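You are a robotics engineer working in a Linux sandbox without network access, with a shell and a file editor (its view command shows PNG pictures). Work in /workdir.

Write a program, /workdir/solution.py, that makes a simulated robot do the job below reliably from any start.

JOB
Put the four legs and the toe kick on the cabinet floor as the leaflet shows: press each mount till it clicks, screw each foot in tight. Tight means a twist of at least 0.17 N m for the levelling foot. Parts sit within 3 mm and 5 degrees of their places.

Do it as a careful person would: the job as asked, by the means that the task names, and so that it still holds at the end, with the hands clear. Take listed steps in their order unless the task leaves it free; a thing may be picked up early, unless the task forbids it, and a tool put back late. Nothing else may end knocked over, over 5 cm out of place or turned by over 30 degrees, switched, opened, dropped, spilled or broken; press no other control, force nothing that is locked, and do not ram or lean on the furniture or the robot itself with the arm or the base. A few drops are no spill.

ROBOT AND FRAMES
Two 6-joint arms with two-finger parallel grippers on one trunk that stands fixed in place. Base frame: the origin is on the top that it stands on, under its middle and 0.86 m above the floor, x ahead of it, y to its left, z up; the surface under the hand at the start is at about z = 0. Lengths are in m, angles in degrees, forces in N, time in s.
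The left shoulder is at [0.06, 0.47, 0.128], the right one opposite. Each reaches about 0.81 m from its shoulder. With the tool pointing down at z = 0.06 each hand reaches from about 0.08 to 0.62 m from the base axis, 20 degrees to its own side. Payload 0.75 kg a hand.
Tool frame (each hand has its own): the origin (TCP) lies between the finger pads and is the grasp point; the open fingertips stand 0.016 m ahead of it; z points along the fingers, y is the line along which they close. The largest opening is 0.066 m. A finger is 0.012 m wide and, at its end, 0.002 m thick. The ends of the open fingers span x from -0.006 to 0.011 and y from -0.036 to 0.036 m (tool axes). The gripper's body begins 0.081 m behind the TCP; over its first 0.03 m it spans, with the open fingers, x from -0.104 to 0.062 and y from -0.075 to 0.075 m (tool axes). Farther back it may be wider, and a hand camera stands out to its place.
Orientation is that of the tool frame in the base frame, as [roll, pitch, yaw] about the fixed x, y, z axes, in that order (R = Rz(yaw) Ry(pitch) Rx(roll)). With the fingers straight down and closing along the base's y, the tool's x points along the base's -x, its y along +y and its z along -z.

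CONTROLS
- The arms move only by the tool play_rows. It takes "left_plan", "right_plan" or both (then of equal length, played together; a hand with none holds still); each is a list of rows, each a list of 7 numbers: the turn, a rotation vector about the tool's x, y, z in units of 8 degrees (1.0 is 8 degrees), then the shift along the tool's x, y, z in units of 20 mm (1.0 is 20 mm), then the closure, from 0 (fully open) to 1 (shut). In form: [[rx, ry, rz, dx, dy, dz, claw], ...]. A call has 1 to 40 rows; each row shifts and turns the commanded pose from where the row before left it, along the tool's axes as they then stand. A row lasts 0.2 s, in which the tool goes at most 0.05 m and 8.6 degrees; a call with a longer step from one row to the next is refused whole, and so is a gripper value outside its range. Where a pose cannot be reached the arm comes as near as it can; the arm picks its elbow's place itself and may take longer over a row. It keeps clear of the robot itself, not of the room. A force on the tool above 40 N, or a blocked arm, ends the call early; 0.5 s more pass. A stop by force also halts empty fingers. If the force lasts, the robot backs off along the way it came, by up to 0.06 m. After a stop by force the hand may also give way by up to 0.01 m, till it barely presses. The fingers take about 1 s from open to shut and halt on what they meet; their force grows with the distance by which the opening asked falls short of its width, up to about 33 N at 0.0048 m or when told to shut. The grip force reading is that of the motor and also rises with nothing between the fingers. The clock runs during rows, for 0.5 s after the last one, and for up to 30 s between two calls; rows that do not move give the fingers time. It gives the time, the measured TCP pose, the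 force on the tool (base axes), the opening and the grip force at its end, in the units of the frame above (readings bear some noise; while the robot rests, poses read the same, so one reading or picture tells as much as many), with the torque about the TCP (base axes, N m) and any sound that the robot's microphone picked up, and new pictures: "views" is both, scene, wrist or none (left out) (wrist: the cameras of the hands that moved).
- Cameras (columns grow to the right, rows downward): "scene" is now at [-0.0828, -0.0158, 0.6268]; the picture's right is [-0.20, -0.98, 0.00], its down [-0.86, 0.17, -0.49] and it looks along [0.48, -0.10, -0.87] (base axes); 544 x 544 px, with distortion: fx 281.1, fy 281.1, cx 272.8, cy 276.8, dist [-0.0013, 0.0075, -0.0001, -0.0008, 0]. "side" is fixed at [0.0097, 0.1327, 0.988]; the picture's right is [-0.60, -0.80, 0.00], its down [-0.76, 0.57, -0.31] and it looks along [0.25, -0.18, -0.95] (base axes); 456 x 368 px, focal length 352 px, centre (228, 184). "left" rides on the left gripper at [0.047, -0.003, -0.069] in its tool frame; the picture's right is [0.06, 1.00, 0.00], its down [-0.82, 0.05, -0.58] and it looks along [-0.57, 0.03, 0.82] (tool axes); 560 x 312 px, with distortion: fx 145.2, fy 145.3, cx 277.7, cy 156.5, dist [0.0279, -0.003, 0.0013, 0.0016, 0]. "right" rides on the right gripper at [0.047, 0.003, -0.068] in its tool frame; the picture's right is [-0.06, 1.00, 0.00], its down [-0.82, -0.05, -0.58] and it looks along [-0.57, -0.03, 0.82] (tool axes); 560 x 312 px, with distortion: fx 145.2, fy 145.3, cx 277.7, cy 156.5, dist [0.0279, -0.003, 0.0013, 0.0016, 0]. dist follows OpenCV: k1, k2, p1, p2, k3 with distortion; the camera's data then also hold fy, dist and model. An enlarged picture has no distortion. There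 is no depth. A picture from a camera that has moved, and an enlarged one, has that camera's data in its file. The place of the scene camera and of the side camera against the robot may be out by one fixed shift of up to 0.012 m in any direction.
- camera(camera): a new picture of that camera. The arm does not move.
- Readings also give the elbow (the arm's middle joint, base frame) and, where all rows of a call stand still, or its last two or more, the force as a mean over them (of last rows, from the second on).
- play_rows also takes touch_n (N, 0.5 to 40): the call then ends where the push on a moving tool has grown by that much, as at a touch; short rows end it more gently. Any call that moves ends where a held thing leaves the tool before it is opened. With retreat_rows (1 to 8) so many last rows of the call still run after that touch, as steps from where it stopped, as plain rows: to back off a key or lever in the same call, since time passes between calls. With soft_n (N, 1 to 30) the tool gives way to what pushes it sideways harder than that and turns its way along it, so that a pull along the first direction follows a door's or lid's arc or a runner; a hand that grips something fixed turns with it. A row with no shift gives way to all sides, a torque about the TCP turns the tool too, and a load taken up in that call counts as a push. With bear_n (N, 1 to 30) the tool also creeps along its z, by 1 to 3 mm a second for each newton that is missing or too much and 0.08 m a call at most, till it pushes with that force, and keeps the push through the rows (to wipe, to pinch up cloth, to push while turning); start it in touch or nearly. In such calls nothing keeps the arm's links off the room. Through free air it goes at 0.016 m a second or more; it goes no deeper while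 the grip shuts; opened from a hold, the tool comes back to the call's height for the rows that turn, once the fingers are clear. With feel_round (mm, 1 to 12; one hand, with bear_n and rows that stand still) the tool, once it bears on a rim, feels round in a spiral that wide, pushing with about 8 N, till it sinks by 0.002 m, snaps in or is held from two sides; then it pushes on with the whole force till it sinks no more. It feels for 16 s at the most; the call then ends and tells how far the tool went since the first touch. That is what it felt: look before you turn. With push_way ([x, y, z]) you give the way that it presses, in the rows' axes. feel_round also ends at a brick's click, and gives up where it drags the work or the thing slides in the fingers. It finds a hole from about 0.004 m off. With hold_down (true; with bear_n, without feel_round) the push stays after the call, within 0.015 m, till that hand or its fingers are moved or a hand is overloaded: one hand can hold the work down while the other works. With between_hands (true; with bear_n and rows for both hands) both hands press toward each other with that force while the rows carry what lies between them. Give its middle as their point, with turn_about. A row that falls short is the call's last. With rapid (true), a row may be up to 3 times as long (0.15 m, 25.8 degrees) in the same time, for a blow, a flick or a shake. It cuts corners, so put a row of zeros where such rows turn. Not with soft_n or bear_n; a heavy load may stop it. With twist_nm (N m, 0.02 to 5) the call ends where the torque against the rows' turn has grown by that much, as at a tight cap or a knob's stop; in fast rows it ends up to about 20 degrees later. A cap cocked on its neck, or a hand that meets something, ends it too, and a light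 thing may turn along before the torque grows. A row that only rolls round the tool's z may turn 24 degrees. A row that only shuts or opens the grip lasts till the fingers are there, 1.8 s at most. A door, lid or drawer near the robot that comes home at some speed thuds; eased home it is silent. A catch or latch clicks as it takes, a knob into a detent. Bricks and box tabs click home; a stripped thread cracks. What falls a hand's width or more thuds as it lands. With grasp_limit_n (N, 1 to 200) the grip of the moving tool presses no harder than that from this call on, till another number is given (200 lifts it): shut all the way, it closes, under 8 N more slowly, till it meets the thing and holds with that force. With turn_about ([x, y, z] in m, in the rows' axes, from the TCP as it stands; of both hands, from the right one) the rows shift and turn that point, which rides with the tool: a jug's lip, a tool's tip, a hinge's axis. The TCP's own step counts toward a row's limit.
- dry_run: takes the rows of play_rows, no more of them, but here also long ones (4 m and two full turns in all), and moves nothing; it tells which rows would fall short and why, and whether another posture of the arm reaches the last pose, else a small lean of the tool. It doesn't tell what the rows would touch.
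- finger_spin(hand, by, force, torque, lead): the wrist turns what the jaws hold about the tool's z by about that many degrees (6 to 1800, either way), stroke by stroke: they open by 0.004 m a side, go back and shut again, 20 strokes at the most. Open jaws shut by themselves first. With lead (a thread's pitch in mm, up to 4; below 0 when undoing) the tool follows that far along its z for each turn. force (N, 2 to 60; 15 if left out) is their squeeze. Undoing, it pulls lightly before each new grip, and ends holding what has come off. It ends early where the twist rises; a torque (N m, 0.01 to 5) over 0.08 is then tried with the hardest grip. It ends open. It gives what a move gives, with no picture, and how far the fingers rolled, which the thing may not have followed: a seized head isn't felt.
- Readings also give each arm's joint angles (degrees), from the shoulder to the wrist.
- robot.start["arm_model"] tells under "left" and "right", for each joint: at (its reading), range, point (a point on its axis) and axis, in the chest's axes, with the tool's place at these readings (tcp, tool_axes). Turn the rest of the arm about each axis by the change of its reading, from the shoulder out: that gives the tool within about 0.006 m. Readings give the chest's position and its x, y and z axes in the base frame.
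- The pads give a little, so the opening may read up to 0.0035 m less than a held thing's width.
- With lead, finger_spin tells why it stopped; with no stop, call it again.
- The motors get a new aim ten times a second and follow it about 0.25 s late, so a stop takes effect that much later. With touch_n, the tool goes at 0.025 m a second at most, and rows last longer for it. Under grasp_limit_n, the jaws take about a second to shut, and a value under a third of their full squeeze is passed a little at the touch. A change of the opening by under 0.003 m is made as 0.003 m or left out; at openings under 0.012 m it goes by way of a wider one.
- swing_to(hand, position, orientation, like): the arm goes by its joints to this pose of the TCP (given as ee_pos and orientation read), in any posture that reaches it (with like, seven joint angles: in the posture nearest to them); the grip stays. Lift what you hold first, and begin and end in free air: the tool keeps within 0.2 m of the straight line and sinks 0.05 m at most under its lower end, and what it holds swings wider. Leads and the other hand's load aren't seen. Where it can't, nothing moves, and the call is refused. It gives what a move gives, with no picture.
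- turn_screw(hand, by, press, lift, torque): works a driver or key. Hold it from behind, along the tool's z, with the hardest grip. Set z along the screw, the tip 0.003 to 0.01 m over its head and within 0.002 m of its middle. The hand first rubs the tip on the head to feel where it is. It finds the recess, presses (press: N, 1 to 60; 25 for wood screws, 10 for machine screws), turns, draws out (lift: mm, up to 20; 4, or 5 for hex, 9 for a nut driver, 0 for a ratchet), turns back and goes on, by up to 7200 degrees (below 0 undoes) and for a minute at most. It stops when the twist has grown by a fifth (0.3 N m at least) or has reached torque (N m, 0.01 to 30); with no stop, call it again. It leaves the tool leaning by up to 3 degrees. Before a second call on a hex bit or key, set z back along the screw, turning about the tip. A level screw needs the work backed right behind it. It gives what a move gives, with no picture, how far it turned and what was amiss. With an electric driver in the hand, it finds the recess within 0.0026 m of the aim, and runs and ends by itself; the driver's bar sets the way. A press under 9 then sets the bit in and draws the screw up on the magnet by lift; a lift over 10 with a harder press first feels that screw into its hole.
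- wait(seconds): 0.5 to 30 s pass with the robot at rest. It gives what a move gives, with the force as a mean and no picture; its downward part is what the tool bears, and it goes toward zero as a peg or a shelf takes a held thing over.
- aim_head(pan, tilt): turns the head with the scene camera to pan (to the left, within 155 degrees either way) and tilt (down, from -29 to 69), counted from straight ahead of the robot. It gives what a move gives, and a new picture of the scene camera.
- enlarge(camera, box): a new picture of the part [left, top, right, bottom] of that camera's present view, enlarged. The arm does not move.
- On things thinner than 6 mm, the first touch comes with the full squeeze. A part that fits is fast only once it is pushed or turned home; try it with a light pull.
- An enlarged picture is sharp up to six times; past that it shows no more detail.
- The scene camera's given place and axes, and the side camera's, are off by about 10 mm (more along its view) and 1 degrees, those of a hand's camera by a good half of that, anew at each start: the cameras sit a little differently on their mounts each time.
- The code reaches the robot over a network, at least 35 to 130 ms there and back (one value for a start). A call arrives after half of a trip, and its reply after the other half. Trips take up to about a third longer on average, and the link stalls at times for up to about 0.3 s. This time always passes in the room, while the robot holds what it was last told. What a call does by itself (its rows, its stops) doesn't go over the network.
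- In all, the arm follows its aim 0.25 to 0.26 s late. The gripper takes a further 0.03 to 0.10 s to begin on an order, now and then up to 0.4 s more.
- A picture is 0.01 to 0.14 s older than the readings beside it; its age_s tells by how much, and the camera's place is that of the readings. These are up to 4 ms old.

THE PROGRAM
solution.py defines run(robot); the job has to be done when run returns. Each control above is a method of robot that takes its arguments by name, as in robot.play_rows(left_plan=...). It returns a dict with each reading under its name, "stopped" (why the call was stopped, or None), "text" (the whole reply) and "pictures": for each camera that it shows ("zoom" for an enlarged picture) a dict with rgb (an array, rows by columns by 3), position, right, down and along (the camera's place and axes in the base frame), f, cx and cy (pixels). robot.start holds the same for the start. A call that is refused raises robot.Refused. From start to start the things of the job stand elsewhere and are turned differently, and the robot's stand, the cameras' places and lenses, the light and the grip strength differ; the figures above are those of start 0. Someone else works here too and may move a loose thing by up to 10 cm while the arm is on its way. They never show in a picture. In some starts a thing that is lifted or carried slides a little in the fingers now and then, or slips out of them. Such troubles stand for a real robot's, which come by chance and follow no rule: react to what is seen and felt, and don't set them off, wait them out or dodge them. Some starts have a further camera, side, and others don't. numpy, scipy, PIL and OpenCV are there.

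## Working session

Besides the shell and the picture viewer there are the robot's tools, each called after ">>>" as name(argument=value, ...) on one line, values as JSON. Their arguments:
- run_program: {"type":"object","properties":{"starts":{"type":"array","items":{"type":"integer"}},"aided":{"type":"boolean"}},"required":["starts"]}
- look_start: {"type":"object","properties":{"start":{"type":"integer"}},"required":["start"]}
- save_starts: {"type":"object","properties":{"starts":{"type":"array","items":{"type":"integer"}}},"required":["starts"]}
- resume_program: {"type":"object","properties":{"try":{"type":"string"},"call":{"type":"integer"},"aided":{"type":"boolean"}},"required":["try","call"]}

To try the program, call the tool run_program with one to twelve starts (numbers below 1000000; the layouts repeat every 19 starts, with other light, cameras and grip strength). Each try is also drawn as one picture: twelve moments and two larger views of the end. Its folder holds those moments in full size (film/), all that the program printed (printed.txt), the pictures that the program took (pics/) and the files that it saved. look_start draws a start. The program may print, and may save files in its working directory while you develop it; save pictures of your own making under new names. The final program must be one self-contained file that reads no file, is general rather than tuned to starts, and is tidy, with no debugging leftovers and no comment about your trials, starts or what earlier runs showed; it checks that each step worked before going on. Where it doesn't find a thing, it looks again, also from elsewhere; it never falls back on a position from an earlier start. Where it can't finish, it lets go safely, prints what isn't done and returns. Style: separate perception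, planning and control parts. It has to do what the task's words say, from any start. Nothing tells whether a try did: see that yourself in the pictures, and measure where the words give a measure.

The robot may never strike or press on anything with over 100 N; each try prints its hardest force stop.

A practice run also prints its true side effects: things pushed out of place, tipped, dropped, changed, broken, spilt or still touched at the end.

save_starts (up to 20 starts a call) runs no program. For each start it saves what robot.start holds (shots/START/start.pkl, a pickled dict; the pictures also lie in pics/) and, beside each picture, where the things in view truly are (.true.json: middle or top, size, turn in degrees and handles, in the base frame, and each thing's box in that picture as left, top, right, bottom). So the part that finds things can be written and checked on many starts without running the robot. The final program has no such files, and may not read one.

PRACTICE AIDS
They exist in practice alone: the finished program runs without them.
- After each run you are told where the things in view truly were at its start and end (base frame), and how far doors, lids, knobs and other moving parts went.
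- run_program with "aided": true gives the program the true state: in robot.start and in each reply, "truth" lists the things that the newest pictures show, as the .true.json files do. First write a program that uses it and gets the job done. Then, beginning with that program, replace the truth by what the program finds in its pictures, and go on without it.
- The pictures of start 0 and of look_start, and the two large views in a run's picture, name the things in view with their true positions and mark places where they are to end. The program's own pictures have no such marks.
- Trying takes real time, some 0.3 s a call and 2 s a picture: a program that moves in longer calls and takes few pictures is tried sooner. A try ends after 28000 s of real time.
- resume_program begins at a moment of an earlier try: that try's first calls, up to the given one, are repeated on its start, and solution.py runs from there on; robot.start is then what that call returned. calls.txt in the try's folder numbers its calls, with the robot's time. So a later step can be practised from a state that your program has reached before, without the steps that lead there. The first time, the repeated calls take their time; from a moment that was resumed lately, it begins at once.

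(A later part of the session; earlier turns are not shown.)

```bash
cd /workdir && cat src/70_arm.py
```

```text
# ----------------------------------------------------------------------------
# Control: moving an arm
# ----------------------------------------------------------------------------

DEAD_BAND = rad([0.20, 0.62, 0.55, 0.25, 0.12, 0.32])
STIFFNESS = np.array([43.0, 265.0, 227.0, 10.0, 37.0, 10.4])


class Arm:
    """Moves one arm along joint paths and makes up for the friction in its joints."""

    def __init__(self, robot, side):
        self.robot, self.side = robot, side
        self.model = Kinematics(side)
        self.claw = 0.0
        self.heard = ''
        self.take(robot.start)
        self.forget_aim()
        self.lens = Picture(robot.start['pictures'][side])
        self.model.camera = self.model.given_camera = inverse(self.read_pose) @ self.lens.pose

    def take(self, reply):
        self.reply = reply
        self.heard += str(reply.get('heard', ''))
        turn = Rotation.from_euler('xyz', self.reading('orientation'), degrees=True)
        self.read_pose = frame(turn.as_matrix(), self.reading('ee_pos'))
        sign = SIDES[self.side]
        coarse = rad(self.reading('joint angles'))[[0, 1, 3, 4, 5, 6]] * [sign, 1, 1, sign, 1, sign]
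        fine = self.model.read_joints(self.read_pose, coarse[3])
        self.joints = fine if fine is not None and abs(fine - coarse).max() < rad(0.6) else coarse
        return reply

    def reading(self, name):
        return self.reply[f'{self.side}_{name}']

    @property
    def pose(self):
        return self.model.pose(self.joints)

    @property
    def eye(self):
        return self.pose @ self.model.camera

    @property
    def gap(self):
        return self.reading('finger_gap')

    @property
    def push_force(self):
        """How hard the tool pushes down; below zero it pulls."""
        return self.reading('ft_force')[2]

    @property
    def accuracy(self):
        """How near the tool can be brought to a place: the more the arm is stretched, the less exact it is."""
        return np.interp(norm((self.pose[:3, 3] - self.model.shoulder)[:2]), [0.5, 0.6], [0.001, 0.0025])

    def play(self, rows, **options):
        return self.take(self.robot.play_rows(**{f'{self.side}_plan': rows}, **options))

    def rows(self, aims):
        """Rows that lead the command through the given joint aims."""
        rows, last = [], self.model.read_pose(self.aim)
        for aim in aims:
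            pose = self.model.read_pose(aim)
            turn, shift = rotvec(last[:3, :3].T @ pose[:3, :3]), pose[:3, 3] - last[:3, 3]
            count = int(max(1, np.ceil(norm(shift) / 0.048), np.ceil(deg(norm(turn)) / 8.4)))
            for k in range(count):
                local = (last[:3, :3] @ rot(turn * k / count)).T @ shift
                rows.append([float(x) for x in (*deg(turn) / 8 / count, *local / 0.02 / count, self.claw)])
            last = pose
        return rows

    def command(self, aims, **options):
        """Plays joint aims; tells whether they were played to the end."""
        rows = self.rows(aims)
        for first in range(0, len(rows), 40):
            reply = self.play(rows[first:first + 40], **options)
            if reply['stopped'] or any('out of reach' in key for key in reply):
                self.forget_aim()
                return False
        self.aim = aims[-1].copy()
        return True

    def forget_aim(self):
        self.aim, self.heading = self.joints.copy(), np.zeros(6)

    def follow(self, path, **options):
        """Follows a joint path, each joint's aim leading by its dead band."""
        aims, turned_at = [], self.joints.copy()
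        lead = self.aim - self.joints - DEAD_BAND * self.heading
        for joints in path:
            travel = joints - turned_at
            moved = (abs(travel) > rad(0.12)) | (travel * self.heading > 0)
            self.heading = np.where(moved, np.sign(travel), self.heading)
            turned_at = np.where(moved, joints, turned_at)
            aims.append(joints + lead + DEAD_BAND * self.heading)
        return self.command(aims + aims[-1:], **options)

    def sweep(self, goal, bump=0.0):
        """Goes to a posture by an arc of the joints."""
        way = norm(self.model.read_pose(goal)[:3, 3] - self.read_pose[:3, 3]) + 0.7 * bump
        count = int(np.ceil(1.5 * max(way / 0.033, deg(abs(goal - self.joints).max()) / 8, 0.5)))
        arrived = self.follow(arc(self.joints, goal, bump, count + (way > 0.01)))
        if arrived and way > 0.05:
            self.aim = self.joints + DEAD_BAND * self.heading
        return arrived

    def line(self, goal, speed=0.01, **options):
        """Goes straight to a pose, speed metres a row."""
        start = self.pose
        twist = difference(goal, start)
        count = int(np.ceil(max(norm(twist[:3]) / speed, deg(norm(twist[3:])) / 5, 1)))
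        path = [self.model.joints(twisted(start, twist * (k + 1) / count)) for k in range(count)]
        if any(joints is None for joints in path):
            return False
        return self.follow(path, **options)

    def settle(self, goal, way, tolerance, tries=5):
        """Nudges the joints until the tool is at the pose, less exactly along the way; returns the miss."""
        for left in range(tries, -1, -1):
            miss = difference(goal, self.pose)
            shift = miss[:3] - np.clip(miss[:3] @ unit(way), -0.0012, 0.0012) * unit(way)
            askew = deg(norm(miss[3:])) > max(0.9, 900 * tolerance)
            if not left or norm(shift) < tolerance and not askew:
                break
            joints = self.model.joints(goal)
            error = joints - self.joints if askew and joints is not None else self.shift_error(shift)
            heading = np.where(abs(error) > rad(0.03), np.sign(error), 0)
            slack = abs(heading - self.heading) * heading * DEAD_BAND * 0.6
            self.heading = np.where(heading != 0, heading, self.heading)
            aim = self.aim + slack + error * abs(heading)
            if not self.command([aim, aim]):
                break
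        return norm(shift)

    def approach(self, goal, way, steps, tolerance):
        """Comes to a pose from the offset way in steps, each correcting the one before; tells whether it got there."""
        for share in np.linspace(1, 0, steps + 1)[1:]:
            pose = shifted(goal, share * way)
            if not self.line(pose) or norm(pose[:3, 3] - self.pose[:3, 3]) > 0.005 + 4 * self.accuracy:
                return False
        return self.settle(goal, way, tolerance) < 0.002 + 1.3 * tolerance

    def jacobian(self):
        here = self.pose
        return np.column_stack([difference(self.model.pose(self.joints + 1e-4 * step), here) / 1e-4
                                for step in np.eye(6)])

    def shift_error(self, shift):
        """The turns of the three big joints that shift the tool."""
        jacobian = self.jacobian()[:3, :3]
        return np.r_[np.linalg.solve(jacobian.T @ jacobian + 1e-4 * np.eye(3), jacobian.T @ shift), 0, 0, 0]

    def give(self, force):
        """How far each joint's aim has to lie beyond its place for the tool to exert the force."""
        return self.jacobian()[:3].T @ force / STIFFNESS

    def push(self, force):
        aims = [self.aim + self.give(force) * share for share in (0.25, 0.5, 0.75, 1, 1)]
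        return self.command(aims)

    def press(self, goal, most, done=lambda: False, pivot=None):
        """Goes straight down toward a pose and pushes harder, up to a force, for as long as it is held up.

        With a pivot, it twists to and fro about the upright through that point when it is held up short of the pose."""
        rate = np.linalg.lstsq(self.jacobian(), -np.r_[UP, 0, 0, 0], rcond=0.01)[0]
        heading = np.where(abs(rate) > 0.4, np.sign(rate), self.heading)
        lead = self.aim - self.joints + DEAD_BAND * (heading - self.heading)
        self.heading, force, drift, twist, pose = heading, 0.0, np.zeros(3), rad(7), goal
        step = np.clip(most / 7, 2.5, 4)
        while force <= most + 6 and not done():
            miss = pose[:3, 3] - self.pose[:3, 3]
            drift = np.clip(drift + 0.5 * miss * [1, 1, 0], -0.003, 0.003)
            joints = self.model.joints(shifted(pose, drift - (miss[2] + 0.003) * UP))
            if joints is None or miss[2] > 0.004 or norm(miss[:2]) > 0.008:
                break
            if not self.command([joints + lead + self.give(-force * UP)] * 2):
                break
            progress = pose[2, 3] - self.pose[2, 3] - miss[2]
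            if progress > 0.0045:
                force = max(0, force - step)
            elif progress < 0.0012:
                if self.push_force > most:
                    break
                force += step
                if pivot is not None and force > 18 and miss[2] < -0.0015:
                    twist = -twist
                    pose = frame(rot_z(twist), pivot) @ shifted(goal, -pivot)

    def wriggle(self, goal):
        """Sinks to a pose in small circles and turns, so that a close fit finds its way."""
        height, path = self.pose[2, 3] - goal[2, 3], []
        for share in np.linspace(0, 1, 38):
            size, angle = min(1, 8 * share, 8 * (1 - share)), 10 * np.pi * share
            path.append(self.model.joints(twisted(goal, np.array([
                0.0013 * size * np.cos(angle), 0.0013 * size * np.sin(angle), height * (1 - share),
                0, 0, rad(0.6) * size * np.sin(0.6 * angle)]))))
        if all(joints is not None for joints in path):
            self.follow(path)

    def relax(self):
        """Takes the load off the tool."""
        self.command([(self.aim + self.joints) / 2, self.joints])
        self.heading = np.zeros(6)

    def roll(self, angle, step=23.0, **options):
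        """Turns the wrist by an angle in degrees; tells whether it got to the end."""
        count = int(np.ceil(abs(angle) / step + 1e-6))
        rows = [[0, 0, float(angle / count / 8), 0, 0, 0, self.claw]] * count + [[0, 0, 0, 0, 0, 0, self.claw]]
        if self.play(rows, **options)['stopped']:
            self.forget_aim()
            return False
        self.aim[5] += rad(angle)
        self.heading[5] = np.sign(angle)
        return True

    def set_opening(self, opening):
        """Sets the opening that the fingers take during the next move."""
        self.claw = float(np.clip(1 - opening / FULL_GAP, 0, 1))

    def grip(self, opening):
        self.set_opening(opening)
        if self.play([[0, 0, 0, 0, 0, 0, self.claw]])['stopped']:
            self.forget_aim()

    def holds(self, shape):
        return self.claw == 1 and -0.0055 < self.gap - FITTINGS[shape].width < 0.003
```

```bash
cd /workdir && cat src/50_finding.py
```

```text
# ----------------------------------------------------------------------------
# Perception: finding things in a view of the whole table
# ----------------------------------------------------------------------------

# Middle and spread of log brightness, log red/green and log blue/green, measured against white.
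PALETTE = {WHITE: ((-0.08, 0.0, 0.0), (0.17, 0.04, 0.045)),
           BLUE: ((-0.9, -0.47, 0.58), (0.4, 0.15, 0.15)),
           MAT: ((-1.15, -0.11, -0.04), (0.22, 0.05, 0.04)),
           WOOD: ((-0.6, 0.15, -0.32), (0.4, 0.07, 0.1)),
           DARK: ((-2.05, -0.05, 0.05), (0.33, 0.12, 0.12)),
           GREY: ((-0.9, -0.08, 0.075), (0.33, 0.05, 0.04)),
           PALE: ((-0.52, -0.03, 0.02), (0.2, 0.045, 0.05)),
           BLACK: ((-3.0, 0.0, 0.0), (0.5, 0.2, 0.2))}
WORK_AREA = np.array([[0.04, -0.5], [0.68, 0.5]])
DIRECTIONS = 8


def attitudes(shape, step):
    """Ways in which a shape may be turned, about step degrees apart; the first is upright."""
    if shape is KICK:
        return [rot_z(a) @ rot([tilt, 0, 0]) for tilt in rad([0, 45, -90]) for a in rad(np.arange(0, 360, step / 4))]
    return [rot_z(a) @ rot_y(tilt) for tilt in rad(np.arange(0, 181, step))
            for a in np.linspace(0, 2 * np.pi, max(1, round(360 / step * np.sin(tilt))), endpoint=False)]


class Overview:
    """A picture of the table, halved in size and sorted into colours and edge directions."""

    def __init__(self, picture):
        self.picture = picture
        small = picture.smooth[::2, ::2]
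        self.size = np.array(small.shape[1::-1])
        near = picture.project(lattice(np.arange(0.1, 0.5, 0.005), np.arange(-0.3, 0.3, 0.005), [PANEL_Z]))
        samples = picture.colours(near[picture.holds(near)][None])[0]
        white = np.median(samples[samples.min(1) >= np.percentile(samples.min(1), 85)], 0)
        logs = np.log((small + 4) / (white + 4))
        traits = np.dstack([logs.mean(2), logs[..., 0] - logs[..., 1], logs[..., 2] - logs[..., 1]])
        odds = np.array([np.exp(-0.5 * (((traits - np.float32(middle)) / np.float32(spread)) ** 2).sum(2))
                         for middle, spread in PALETTE.values()])
        self.colours = odds / (odds.sum(0) + 0.003)
        self.colours[GREY] += self.colours[PALE]
        self.colours[PALE] = self.colours[GREY] + self.colours[WHITE]
        self.colours[DARK] += self.colours[BLACK]
        slopes = [cv2.Sobel(np.sqrt(small / white), cv2.CV_32F, *order) / 8 for order in ((1, 0), (0, 1))]
        strongest = (slopes[0] ** 2 + slopes[1] ** 2).argmax(2)[..., None]
        across, down = (np.take_along_axis(slope, strongest, 2)[..., 0] for slope in slopes)
        strength, angle = np.minimum(np.hypot(across, down) / 0.035, 1), np.arctan2(down, across)
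        edges = [cv2.blur(cv2.dilate(strength * np.cos(angle - k * np.pi / DIRECTIONS) ** 8, np.ones((3, 3))), (3, 3))
                 for k in range(DIRECTIONS)]
        self.maps = np.array([cv2.dilate(layer, np.ones((2, 2))) for layer in self.colours] + edges, np.float32)

    def pixels(self, points):
        return self.picture.project(points) / 2

    def look_up(self, layers, pixels):
        at = np.clip(np.rint(pixels).astype(int), 0, self.size - 1)
        return self.maps[layers, at[..., 1], at[..., 0]]

    def flat_thing(self, shape, z, yaws):
        """The level pose at which the shape's plan best matches the colours."""
        cell = 0.005
        xs, ys = (np.arange(low - 0.1, high + 0.1, cell) for low, high in WORK_AREA.T)
        pixels = self.pixels(lattice(xs, ys, [z])).reshape(len(xs), len(ys), 2)
        span = np.arange(-70, 71) * cell
        offsets = lattice(span, span, [0]).reshape(len(span), len(span), 3)
        best = (-np.inf, None)
        for yaw in yaws:
            local = offsets @ rot_z(yaw)
            score = sum(cv2.filter2D(self.look_up(colour, pixels), -1, weight, borderType=cv2.BORDER_CONSTANT)
                        for colour, weight in shape.plan(local[..., 0], local[..., 1]).items())
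            i, j = np.unravel_index(score.argmax(), score.shape)
            if score[i, j] > best[0]:
                best = score[i, j], frame(rot_z(yaw), [xs[i], ys[j], z])
        return best[1]

    def places(self, shape, odds):
        """The pixels at which the shape's colours and edges show, the best first."""
        pixels = lattice(np.arange(0, self.size[0], 2), np.arange(0, self.size[1], 2), [0])[:, :2].astype(int)
        places = self.picture.on_level(2 * pixels, MAT_Z + 0.9 * shape.half)
        likely = cv2.blur(sum(self.colours[colour] for colour in shape.skin), (17, 17))[pixels[:, 1], pixels[:, 0]]
        keep = (odds(places) > 0) & (likely > (0.15 if shape is KICK else 0.35))
        pixels, places, scores = pixels[keep], places[keep], np.zeros(keep.sum())
        cells, turns = (places[:, :2] // 0.15) @ [1, 100], attitudes(shape, 22.5)
        for cell in np.unique(cells):
            here = cells == cell
            scores[here] = np.max([self.match(shape, frame(turn, places[here].mean(0)), pixels[here])
                                   for turn in turns], 0)
        found = []
        while len(found) < 40 and scores.max(initial=0) > 0.1:
            found.append(pixels[scores.argmax()])
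            scores[norm(places - places[scores.argmax()], axis=1) < 0.022] = 0
        return found

    def guesses(self, shape, pixel):
        """A few different poses, level with the mat, at which the shape matches round the pixel."""
        pixels = pixel + lattice(np.arange(-7, 8), np.arange(-7, 8), [0])[:, :2].astype(int)
        turns = np.array(attitudes(shape, 15))
        levels = MAT_Z - (shape.points @ turns[:, 2].T).min(0)
        scores = np.array([self.match(shape, frame(turn, self.picture.on_level(2 * pixel, level)), pixels)
                           for turn, level in zip(turns, levels)])
        merit, axes = scores.max(1), turns[:, :, 0 if shape is KICK else 2]
        picks = {0}
        for _ in range(4):
            k = merit.argmax()
            picks.add(k)
            merit *= 1 - 0.04 * (axes @ axes[k] > 0.85)
            merit[k] = 0
        return [frame(turns[k], self.picture.on_level(2 * pixels[scores[k].argmax()], levels[k]))
                for k in picks if scores[k].max() > 0.7 * scores.max()]

    def match(self, shape, pose, pixels):
        """How well the shape, looking as it does at this pose, matches at each of the pixels."""
        pose, edges, (spots, colours) = shape.sketch(pose, self.picture.eye)
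        middle, stride = self.pixels(pose[:3, 3]), np.array([1, self.size[0]])

        def mean(layers, points, where):
            offsets = layers * self.size.prod() + np.rint(self.pixels(apply(pose, points)) - middle).astype(int) @ stride
            return self.maps.take((where @ stride)[:, None] + offsets, mode='clip').mean(1)

        score = np.min([mean(colour, spots[colours == colour], pixels)
                        for colour in shape.skin if (colours == colour).sum() > 3], 0)
        fair = score > 0.35
        if fair.any():
            points, tangents = (values[::2] for values in edges[:2])
            along = self.pixels(apply(pose, points + 1e-4 * tangents)) - self.pixels(apply(pose, points))
            directions = np.rint(np.arctan2(along[:, 0], -along[:, 1]) * DIRECTIONS / np.pi).astype(int) % DIRECTIONS
            score[fair] *= mean(len(PALETTE) + directions, points, pixels[fair]) * (len(points) / 80) ** 0.15
        return score * fair

    def colour_share(self, body, occluders):
        """The share of the body's skin that shows the right colour, and the share that is in sight."""
        spots, colours = body.shape.spots(apply(inverse(body.pose), self.picture.eye))
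        spots = apply(body.pose, spots)
        seen = ~hidden(spots, self.picture.eye, occluders)
        right = self.look_up(colours, self.pixels(spots))
        shares = [right[seen & (colours == colour)] for colour in body.shape.skin]
        return min([share.mean() for share in shares if len(share) > 3], default=0), seen.mean()

    def lacks(self, body, things):
        """Whether a body that should be in sight does not show."""
        others = [thing for thing in things if not thing.same(body)]
        fit = locate(body.shape, [guess(body.pose, 0.0025, 1.5)], [self.picture], others, 10, (0.003, 0.002, 0.0015))
        colour, in_sight = self.colour_share(Body(body.shape, fit.pose), others)
        return in_sight > 0.35 and fit.share * colour < 0.25

    def stands_out(self, body):
        """Near 1 if the body's main colour ends at its outline, less if it goes on all round."""
        pixels = self.pixels(body.points)
        ways = circle(1, 0, 24)[0][:, :2]
        halo = pixels[(pixels @ ways.T).argmax(0)] + 4 * ways
        return min(1, 1.4 - self.look_up(next(iter(body.shape.skin)), halo).mean())


def resting(shape, pose, eye, grounds):
    """The pose, moved along the line of sight to the nearest place where the shape rests on a ground."""
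    ray, points = pose[:3, 3] - eye, apply(pose, shape.points)

    def depth(ground, ways):
        return ground.shape.pieces[0].distance(apply(inverse(ground.pose), points + ways[..., None] * ray))

    landings = []
    for ground in grounds:
        ways = (ground.place[2] - points[:, 2]) / ray[2]
        landings += sorted(ways[depth(ground, ways) < 0.0005])[:1]
    return shifted(pose, ray * min(landings, key=lambda way: abs(way) + sum(
        depth(ground, np.array(way)).min() < -0.005 for ground in grounds)))


def plausibility(body):
    """Most things stand upright, and a tube that neither stands nor lies needs something to lean on."""
    tilt = tilt_of(body.pose)
    if body.shape is TUBE:
        return 1.0 if tilt < 7 else 0.85 if abs(tilt - 90) < 8 else 0.7
    return 1.0 if tilt < (4 if body.shape is KICK else 13) else 0.85


def overlap(body, other):
    """Whether two bodies take up the same room."""
    return (norm(body.place - other.place) < 0.024 or (other.distance(body.points) < -0.001).mean() > 0.12
            or (body.distance(other.points) < -0.001).mean() > 0.12)


class Search:
    """Finds the loose things on and round the board in an overview.

    The clearest are taken first; what they explain or hide is left out of the further search."""

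    def __init__(self, overview, table):
        self.overview, self.picture, self.table = overview, overview.picture, table
        self.known, self.found, self.rated = table.assembly[1:], [], []

    def odds(self, places):
        """How likely a part is to lie at each place: on or near the board, and not on the robot."""
        beyond = (abs(apply(inverse(self.table.board.pose), places)[..., :2]) - BOARD.HALF).max(-1)
        x, y = places[..., 0], places[..., 1]
        possible = (beyond < 0.13) & (np.hypot(x - 0.04, abs(y) - 0.47) > 0.125) & (np.hypot(x - 0.02, y) > 0.07)
        return possible * np.minimum(1, 1.2 - 4 * beyond)

    def missing(self, shape):
        counted = *self.known, *self.found, *self.table.held.values()
        return max(0, FITTINGS[shape].count - sum(body.shape is shape for body in counted))

    def judged(self, shape, pose, reaches=(0.003, 0.003, 0.002, 0.0015)):
        others = self.known + self.found
        pose = pose @ FLIP if shape is TUBE and tilt_of(pose) > 100 else pose
        pose, share, count = fit_pose(shape, guess(pose, [0.02, 0.02, 0.006], 17), [self.picture], reaches, others)
        body = Body(shape, resting(shape, pose, self.picture.eye, self.table.grounds))
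        colour, in_sight = self.overview.colour_share(body, others)
        body.quality = (share * colour * (count / 120) ** 0.2 * min(2 * in_sight, 1) * self.overview.stands_out(body)
                        * plausibility(body) * self.odds(body.place) * 0.85 ** self.table.misses(body))
        return body

    def accept(self, bar):
        while True:
            self.rated = [body for body in self.rated if self.missing(body.shape) and body.quality > 0.2
                          and not any(overlap(body, other) for other in self.known + self.found)]
            best = max(self.rated, key=lambda body: body.quality, default=None)
            if best is None or best.quality < bar:
                return
            self.found.append(best)
            self.rated = [self.judged(body.shape, body.pose, (0.003, 0.0015))
                          if best.hides(body.points, self.picture.eye).any() else body
                          for body in self.rated if not overlap(body, best)]

    def polish(self):
        """Fits the most promising of the doubtful finds again, from a few poses near by."""
        scatter = np.random.default_rng(len(self.rated)).normal(size=(4, 6)) * np.repeat([0.002, 0.1], 3)
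        self.rated += [self.judged(body.shape, twisted(body.pose, draw), (0.005, 0.003, 0.002, 0.0015))
                       for body in sorted(self.rated, key=lambda body: -body.quality)[:10] for draw in scatter]

    def out_of_sight(self, body):
        points = body.points
        seen = ~hidden(points, self.picture.eye, self.known + self.found)
        return (seen & self.picture.holds(self.picture.project(points))).mean() < 0.6

    def run(self, expected):
        """Returns the things found. Expected ones that are out of sight are taken to be still there."""
        self.rated = [self.judged(body.shape, body.pose) for body in expected]
        self.accept(0.38)
        self.found += [body for body in expected if self.missing(body.shape) and self.out_of_sight(body)
                       and not any(overlap(body, other) for other in self.found)]
        queues = {shape: self.overview.places(shape, self.odds) for shape in FITTINGS if self.missing(shape)}
        for batch, bar in ((1, 0.58), (5, 0.48), (14, 0.3)):
            taken = [self.overview.pixels(body.place) for body in self.known + self.found]
            for shape, queue in queues.items():
                queue = [pixel for pixel in queue if all(norm(pixel - other) > 8 for other in taken)]
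                count = self.missing(shape) and self.missing(shape) + batch
                self.rated += [self.judged(shape, resting(shape, pose, self.picture.eye, self.table.grounds))
                               for pixel in queue[:count] for pose in self.overview.guesses(shape, pixel)]
                queues[shape] = queue[count:]
            self.accept(0.58)
            self.polish()
            self.accept(bar)
        return self.found
```

```bash
cd /workdir && cat src/55_eyes.py
```

```text
# ----------------------------------------------------------------------------
# Perception: keeping track of the table
# ----------------------------------------------------------------------------

class Trouble(Exception):
    """A step did not work out."""


Seat = namedtuple('Seat', 'shape hole')


class Table:
    """What is known about the things on the table and in the hands.

    Placed parts are kept in the panel's frame. Doubted ones were missed by the head camera, unseen ones by a
    hand camera. Ghosts are loose things that turned out not to be there."""

    def __init__(self):
        self.panel = self.board = None
        self.loose = []
        self.held = {}
        self.placed = {}
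        self.home = set()
        self.doubted = set()
        self.unseen = Counter()
        self.ghosts = []

    @property
    def grounds(self):
        return [self.panel, self.board, Body(ROOM, np.eye(4))]

    @property
    def assembly(self):
        return [self.panel] + [self.part(seat) for seat in self.placed]

    @property
    def everything(self):
        return self.assembly + self.loose + self.grounds[1:] + [Body(NEIGHBOURS, self.board.pose)]

    def part(self, seat):
        return Body(seat.shape, self.panel.pose @ self.placed[seat])

    def seats(self, shape):
        return [Seat(shape, hole) for hole in range(FITTINGS[shape].count)]

    def supports(self, seat):
        """The seats of the parts that take a part."""
        if seat.shape is KICK:
            return [Seat(TUBE, 0), Seat(TUBE, 1)]
        return [] if seat.shape is MOUNT else [Seat(MOUNT if seat.shape is TUBE else TUBE, seat.hole)]

    def covered(self, seat):
        return any(seat in self.supports(other) for other in self.placed)

    def due(self):
        """The kind of part that is to be fitted next, or None."""
        return next((shape for shape in FITTINGS if not self.home.issuperset(self.seats(shape))), None)

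    def mouths(self, seat):
        """The middles of the rims at which a part enters."""
        tops = [apply(self.part(below).pose, below.shape.half * UP) for below in self.supports(seat)]
        return np.array(tops or [apply(self.panel.pose, PANEL.HOLES[seat.hole])])

    def target(self, seat):
        """The pose of a part when it is home."""
        mouths = apply(inverse(self.panel.pose), self.mouths(seat))
        along = mouths[0] - mouths[-1]
        return self.panel.pose @ frame(rot_z(np.arctan2(along[1], along[0])),
                                       [*mouths.mean(0)[:2], FITTINGS[seat.shape].seat])

    def standing_out(self, seat):
        """How far a placed part is above its home."""
        return self.placed[seat][2, 3] - FITTINGS[seat.shape].seat

    def lean(self, seat):
        """The angle by which a placed part leans."""
        return tilt_of(self.placed[seat])

    def misses(self, body):
        """How often a hand has looked for such a part at this place in vain."""
        return sum(ghost.shape is body.shape and norm(ghost.place - body.place) < 0.03 for ghost in self.ghosts)

    def dismiss(self, body):
        self.loose.remove(body)
        self.ghosts.append(body)
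        raise Trouble(f'the {body.shape.name} is not where it seemed to be')

    def review(self, seat, lacking):
        """Has a part that the head camera misses checked again, and forgets one that the hands have missed too."""
        if self.unseen[seat] >= (1 if lacking else 3):
            del self.placed[seat], self.unseen[seat]
            self.home.discard(seat)
        elif lacking and seat not in self.doubted:
            self.doubted.add(seat)
            self.home.discard(seat)

    def adopt(self, body):
        """Takes a loose part that stands in a free seat as placed; tells whether it does."""
        for seat in self.seats(body.shape):
            if seat not in self.placed and all(below in self.placed for below in self.supports(seat)):
                miss = difference(body.pose, self.target(seat))
                if norm(miss[:2]) < 0.004 and miss[2] < FITTINGS[seat.shape].travel - 0.003 and tilt_of(body.pose) < 8:
                    self.placed[seat] = inverse(self.panel.pose) @ body.pose
                    self.loose.remove(body)
                    return True
        return False


def bore_up(pose, picture):
    """A tube's pose with z toward its bored end, told by how dark the middle of the nearer end is."""
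    facing = pose if pose[:3, 2] @ (picture.eye - pose[:3, 3]) > 0 else pose @ FLIP
    inner, outer = (np.median(picture.colours(picture.project(apply(facing, circle(r, TUBE.half, 24)[0]))[None]))
                    for r in (0.005, 0.0125))
    return facing if inner < 0.75 * outer else facing @ FLIP


class Eyes:
    """Takes pictures and brings the table up to date from them."""

    FINE = (0.003, 0.0015, 0.0008, 0.0005)

    def __init__(self, robot, table):
        self.robot, self.table = robot, table
        self.head = self.head_error = None

    def enlarged(self, camera, box, pose):
        return Picture(self.robot.enlarge(camera=camera, box=[int(x) for x in box])['pictures']['zoom'], pose)

    def mosaic(self, camera, wide):
        """A sharp picture of as much of the work area as the camera sees."""
        area = lattice(np.linspace(0.03, 0.66, 22), np.linspace(-0.5, 0.5, 35), [0, 0.1])
        pixels = wide.project(area[wide.local(area)[:, 2] > 0.5 * norm(area - wide.eye, axis=1)])
        side = wide.size[0] // 4
        low, high = np.maximum(pixels.min(0), 6), np.minimum(pixels.max(0), wide.size - 6)
        us, vs = (np.linspace(a, b - side, int(np.ceil((b - a) / (side - 3)))) for a, b in zip(low, high))
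        tiles = [self.enlarged(camera, [u, v, u + side, v + side], wide.pose) for u in us for v in vs]
        return stitch(wide, tiles, 1430 * wide.eye[2])

    def survey(self):
        """Finds the panel, the board and the loose things with the head camera, and checks the placed ones."""
        table = self.table
        self.head = Picture(self.robot.aim_head(pan=0, tilt=58)['pictures']['scene'])
        picture = self.mosaic('scene', self.head)
        if self.head_error is not None:
            picture.pose = self.head.pose @ self.head_error
        overview = Overview(picture)
        seen = self.panel_in(overview)
        table.panel = Body(PANEL, levelled(seen, PANEL_Z))
        if self.head_error is None:
            picture.pose = table.panel.pose @ inverse(seen) @ self.head.pose
            self.head_error = inverse(self.head.pose) @ picture.pose
        self.head.pose = picture.pose
        if table.board is None:
            rough = guess(overview.flat_thing(BOARD, MAT_Z, rad(np.arange(-30, 31, 2))), [0.02, 0.02, 3e-4], [0.06, 0.06, 3])
            table.board = Body(BOARD, fit_pose(BOARD, rough, [picture], (0.012, 0.006, 0.003, 0.002), [table.panel]).pose)
        for seat in [seat for seat in table.placed if not table.covered(seat)]:
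            table.review(seat, overview.lacks(table.part(seat), table.assembly))
        table.loose = Search(overview, table).run(table.loose)

    def panel_in(self, overview):
        """The panel's pose in an overview: where it was last, or else wherever its colours show."""
        table = self.table
        spread = (0.012, 1.5) if self.head_error is None else ([0.012, 0.012, 3e-4], [0.06, 0.06, 4])
        for anew in (False, True) if table.panel else (True,):
            pose = (overview.flat_thing(PANEL, PANEL_Z, rad(np.arange(0, 360, 3))) if anew
                    else levelled(table.panel.pose, PANEL_Z))
            parts = [Body(seat.shape, pose @ part) for seat, part in table.placed.items()]
            fit = locate(PANEL, [guess(pose, *spread)], [overview.picture], parts, 8,
                         (0.02, 0.012, 0.006, 0.003, 0.0015, 0.001))
            if fit.share > (0.45 if anew else 0.7):
                return fit.pose
        raise Trouble('the cabinet floor is not in sight')

    def survey_from(self, arm):
        """Searches for the missing things with a hand camera."""
        wide = Picture(self.robot.camera(camera=arm.side)['pictures'][arm.side], arm.eye)
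        search = Search(Overview(self.mosaic(arm.side, wide)), self.table)
        search.known += self.table.loose
        self.table.loose += search.run([])

    def whole(self, arm):
        return self.enlarged(arm.side, [0, 0, *arm.lens.size], arm.eye)

    def close_up(self, arm, place, radius):
        """A hand camera's picture of a ball of space."""
        lens = arm.lens
        local = apply(inverse(arm.eye), place)
        half = np.clip(lens.focal * radius * norm(local) / local[2] ** 2, 30, lens.size[1] / 2)
        middle = np.clip(lens.centre + lens.focal * local[:2] / local[2], half, lens.size - half)
        return self.enlarged(arm.side, np.r_[middle - half, middle + half], arm.eye)

    def from_head(self, arm, body):
        """The head camera's picture of a body and the panel, placed so that the panel is where the table has it."""
        panel = self.table.panel
        pixels = self.head.project(np.r_[body.points, apply(panel.pose, [side[0][0] for side in PANEL.sides])])
        half = min(np.ptp(pixels, axis=0).max() / 2 + 5, self.head.size[0] / 2)
        middle = np.clip((pixels.min(0) + pixels.max(0)) / 2, half, self.head.size - half)
        picture = self.enlarged('scene', np.r_[middle - half, middle + half], self.head.pose)
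        fit = locate(PANEL, [guess(panel.pose, [0.003, 0.003, 0.001], [0.1, 0.1, 0.6])], [picture], self.in_the_way(arm), 4)
        if fit.share > 0.4:
            picture.pose = panel.pose @ inverse(fit.pose) @ picture.pose
        return picture

    def views(self, arm, body, margin):
        """Pictures of a body. A hand sees the toe kick only edge-on, so there the head helps."""
        if any(thing.shape is KICK for thing in (body, *self.table.held.values())):
            return [self.whole(arm), self.from_head(arm, body)]
        return [self.close_up(arm, body.place, body.shape.radius + margin)]

    def in_the_way(self, arm, but=None):
        """All that may hide something while this arm is at work."""
        bodies = self.table.assembly[1:] + self.table.loose + [Body(gripper(arm.gap), arm.pose)]
        if arm.side in self.table.held:
            bodies.append(self.table.held[arm.side].moved(arm.pose))
        return [body for body in bodies if but is None or not body.same(but)]

    def panel_pictures(self, arm):
        width, height = arm.lens.size
        return [self.whole(arm), self.enlarged(arm.side, [0.23 * width, 0, 0.77 * width, 0.535 * height], arm.eye)]

    def calibrate(self, arm, looks):
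        """Fits an arm's model to pairs of joints and pictures of the panel; tells whether they agree."""
        model, panel = arm.model, self.table.panel.pose
        for spread, first in ((0.015, 0), (0.005, 2), (0.002, 3)):
            sightings = []
            for joints, pictures in looks:
                hand = model.pose(joints)
                for picture in pictures:
                    picture.pose = hand @ model.camera
                fit = locate(PANEL, [guess(panel, spread, 170 * spread)], pictures,
                             [Body(gripper(arm.gap), hand)] + self.table.loose, 20,
                             (0.02, 0.012, 0.006, 0.003, 0.0015, 0.0007)[first:])
                if fit.share > 0.5:
                    sightings.append((joints, panel @ inverse(fit.pose) @ hand @ model.camera))
            misses = model.calibrate(sightings) if sightings else []
        return len(misses) > 4 and np.median(misses) < 0.0015

    def inspect(self, arm, body):
        """Measures a round part whose attitude is in doubt, and its place along the head's line of sight."""
        shape, pictures = body.shape, self.views(arm, body, 0.025)
        sight = unit(body.place - self.head.eye)
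        poses = [shifted(body.pose, way * sight) for way in (0, -0.012, 0.012, -0.024, 0.024)]
        poses += [pose @ FLIP for pose in poses if shape is TUBE]
        poses += [frame(turn, body.place + way * sight) for turn in attitudes(shape, 45) for way in (0, 0.018)]
        fit = hunt(shape, poses, pictures, self.in_the_way(arm, body) + [self.table.board])
        if fit.share < 0.68 or fit.count < 30 or norm(np.cross(fit.pose[:3, 3] - body.place, sight)) > 0.02:
            self.table.dismiss(body)
        body.pose = bore_up(fit.pose, pictures[0]) if shape is TUBE else fit.pose

    def look_at_loose(self, arm, body):
        """Measures a loose thing from close by, as standing upright if it can be."""
        pictures, others = self.views(arm, body, 0.02), self.in_the_way(arm, body) + [self.table.board]
        upright, leaning = guess(uprighted(body.pose), [0.005, 0.005, 0.0012], [0.6, 0.6, 1.5]), guess(body.pose, 0.006, 9)
        fits = []
        for prior in [leaning] if tilt_of(body.pose) > 7 else [upright] if body.shape is KICK else [upright, leaning]:
            fits.append(locate(body.shape, [prior], pictures, others, 25))
            if fits[-1].share > 0.72:
                break
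        fit = max(fits, key=lambda fit: fit.share)
        if fit.share < (0.45 if body.shape is KICK else 0.62):
            self.table.dismiss(body)
        body.pose = fit.pose

    def look_in_hand(self, arm):
        """Measures how the hand holds its part; tells whether it was made out."""
        held = self.table.held[arm.side]
        body = held.moved(arm.pose)
        pictures, others = self.views(arm, body, 0.006), self.in_the_way(arm, body)
        turns = np.array([1, 2, 0.7] if held.shape is KICK else [2, 4, 2])
        for scale, reaches, enough in ((1, self.FINE, 0.68), (3.5, (0.005, *self.FINE), 0.55)):
            prior = guess(body.pose, [0.003 * scale, 0.0015, 0.003 * scale], turns * [1, scale, 1], backed(arm.pose, -PAD))
            fit = locate(held.shape, [prior], pictures, others, 20, reaches)
            if fit.share > enough - 0.15 * (held.shape is KICK):
                held.pose = inverse(arm.pose) @ fit.pose
                return True
        return False

    def look_at_panel(self, arm, places=()):
        """Measures the panel as this hand sees it now, most exactly round the given places; tells whether it could."""
        pictures = [self.whole(arm)] + [self.close_up(arm, place, 0.035) for place in places]
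        prior = guess(levelled(self.table.panel.pose, PANEL_Z), [0.005, 0.005, 0.002], [0.35, 0.35, 1.2])
        fit = locate(PANEL, [prior], pictures, self.in_the_way(arm), 12, (0.008, 0.004, 0.002, 0.001, 0.0006))
        if fit.share > 0.54:
            self.table.panel.pose = fit.pose
        return fit.share > 0.54

    def look_at_placed(self, arm, seat):
        """Measures a part in its seat; tells whether it was found there."""
        table, shape = self.table, seat.shape
        body = table.part(seat)
        pictures, others = self.views(arm, body, 0.008), self.in_the_way(arm, body)
        pose = raised(table.target(seat), table.standing_out(seat))
        turns, base = np.array([1, 1, 0.3]) if shape is KICK else 1.5, frame(None, [*pose[:2, 3], PANEL_Z + 0.012])
        for scale, enough in ((1, 0.66), (2.5, 0.52)):
            prior = guess(pose, [0.0015, 0.0015, 0.001 if seat in table.home else 0.003 * scale], turns * scale, base)
            fit = locate(shape, [prior], pictures, others, 20, self.FINE)
            if fit.share > (0.45 if shape is KICK else enough) and fit.count > 25:
                table.placed[seat] = inverse(table.panel.pose) @ fit.pose
                return True
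        return False
```

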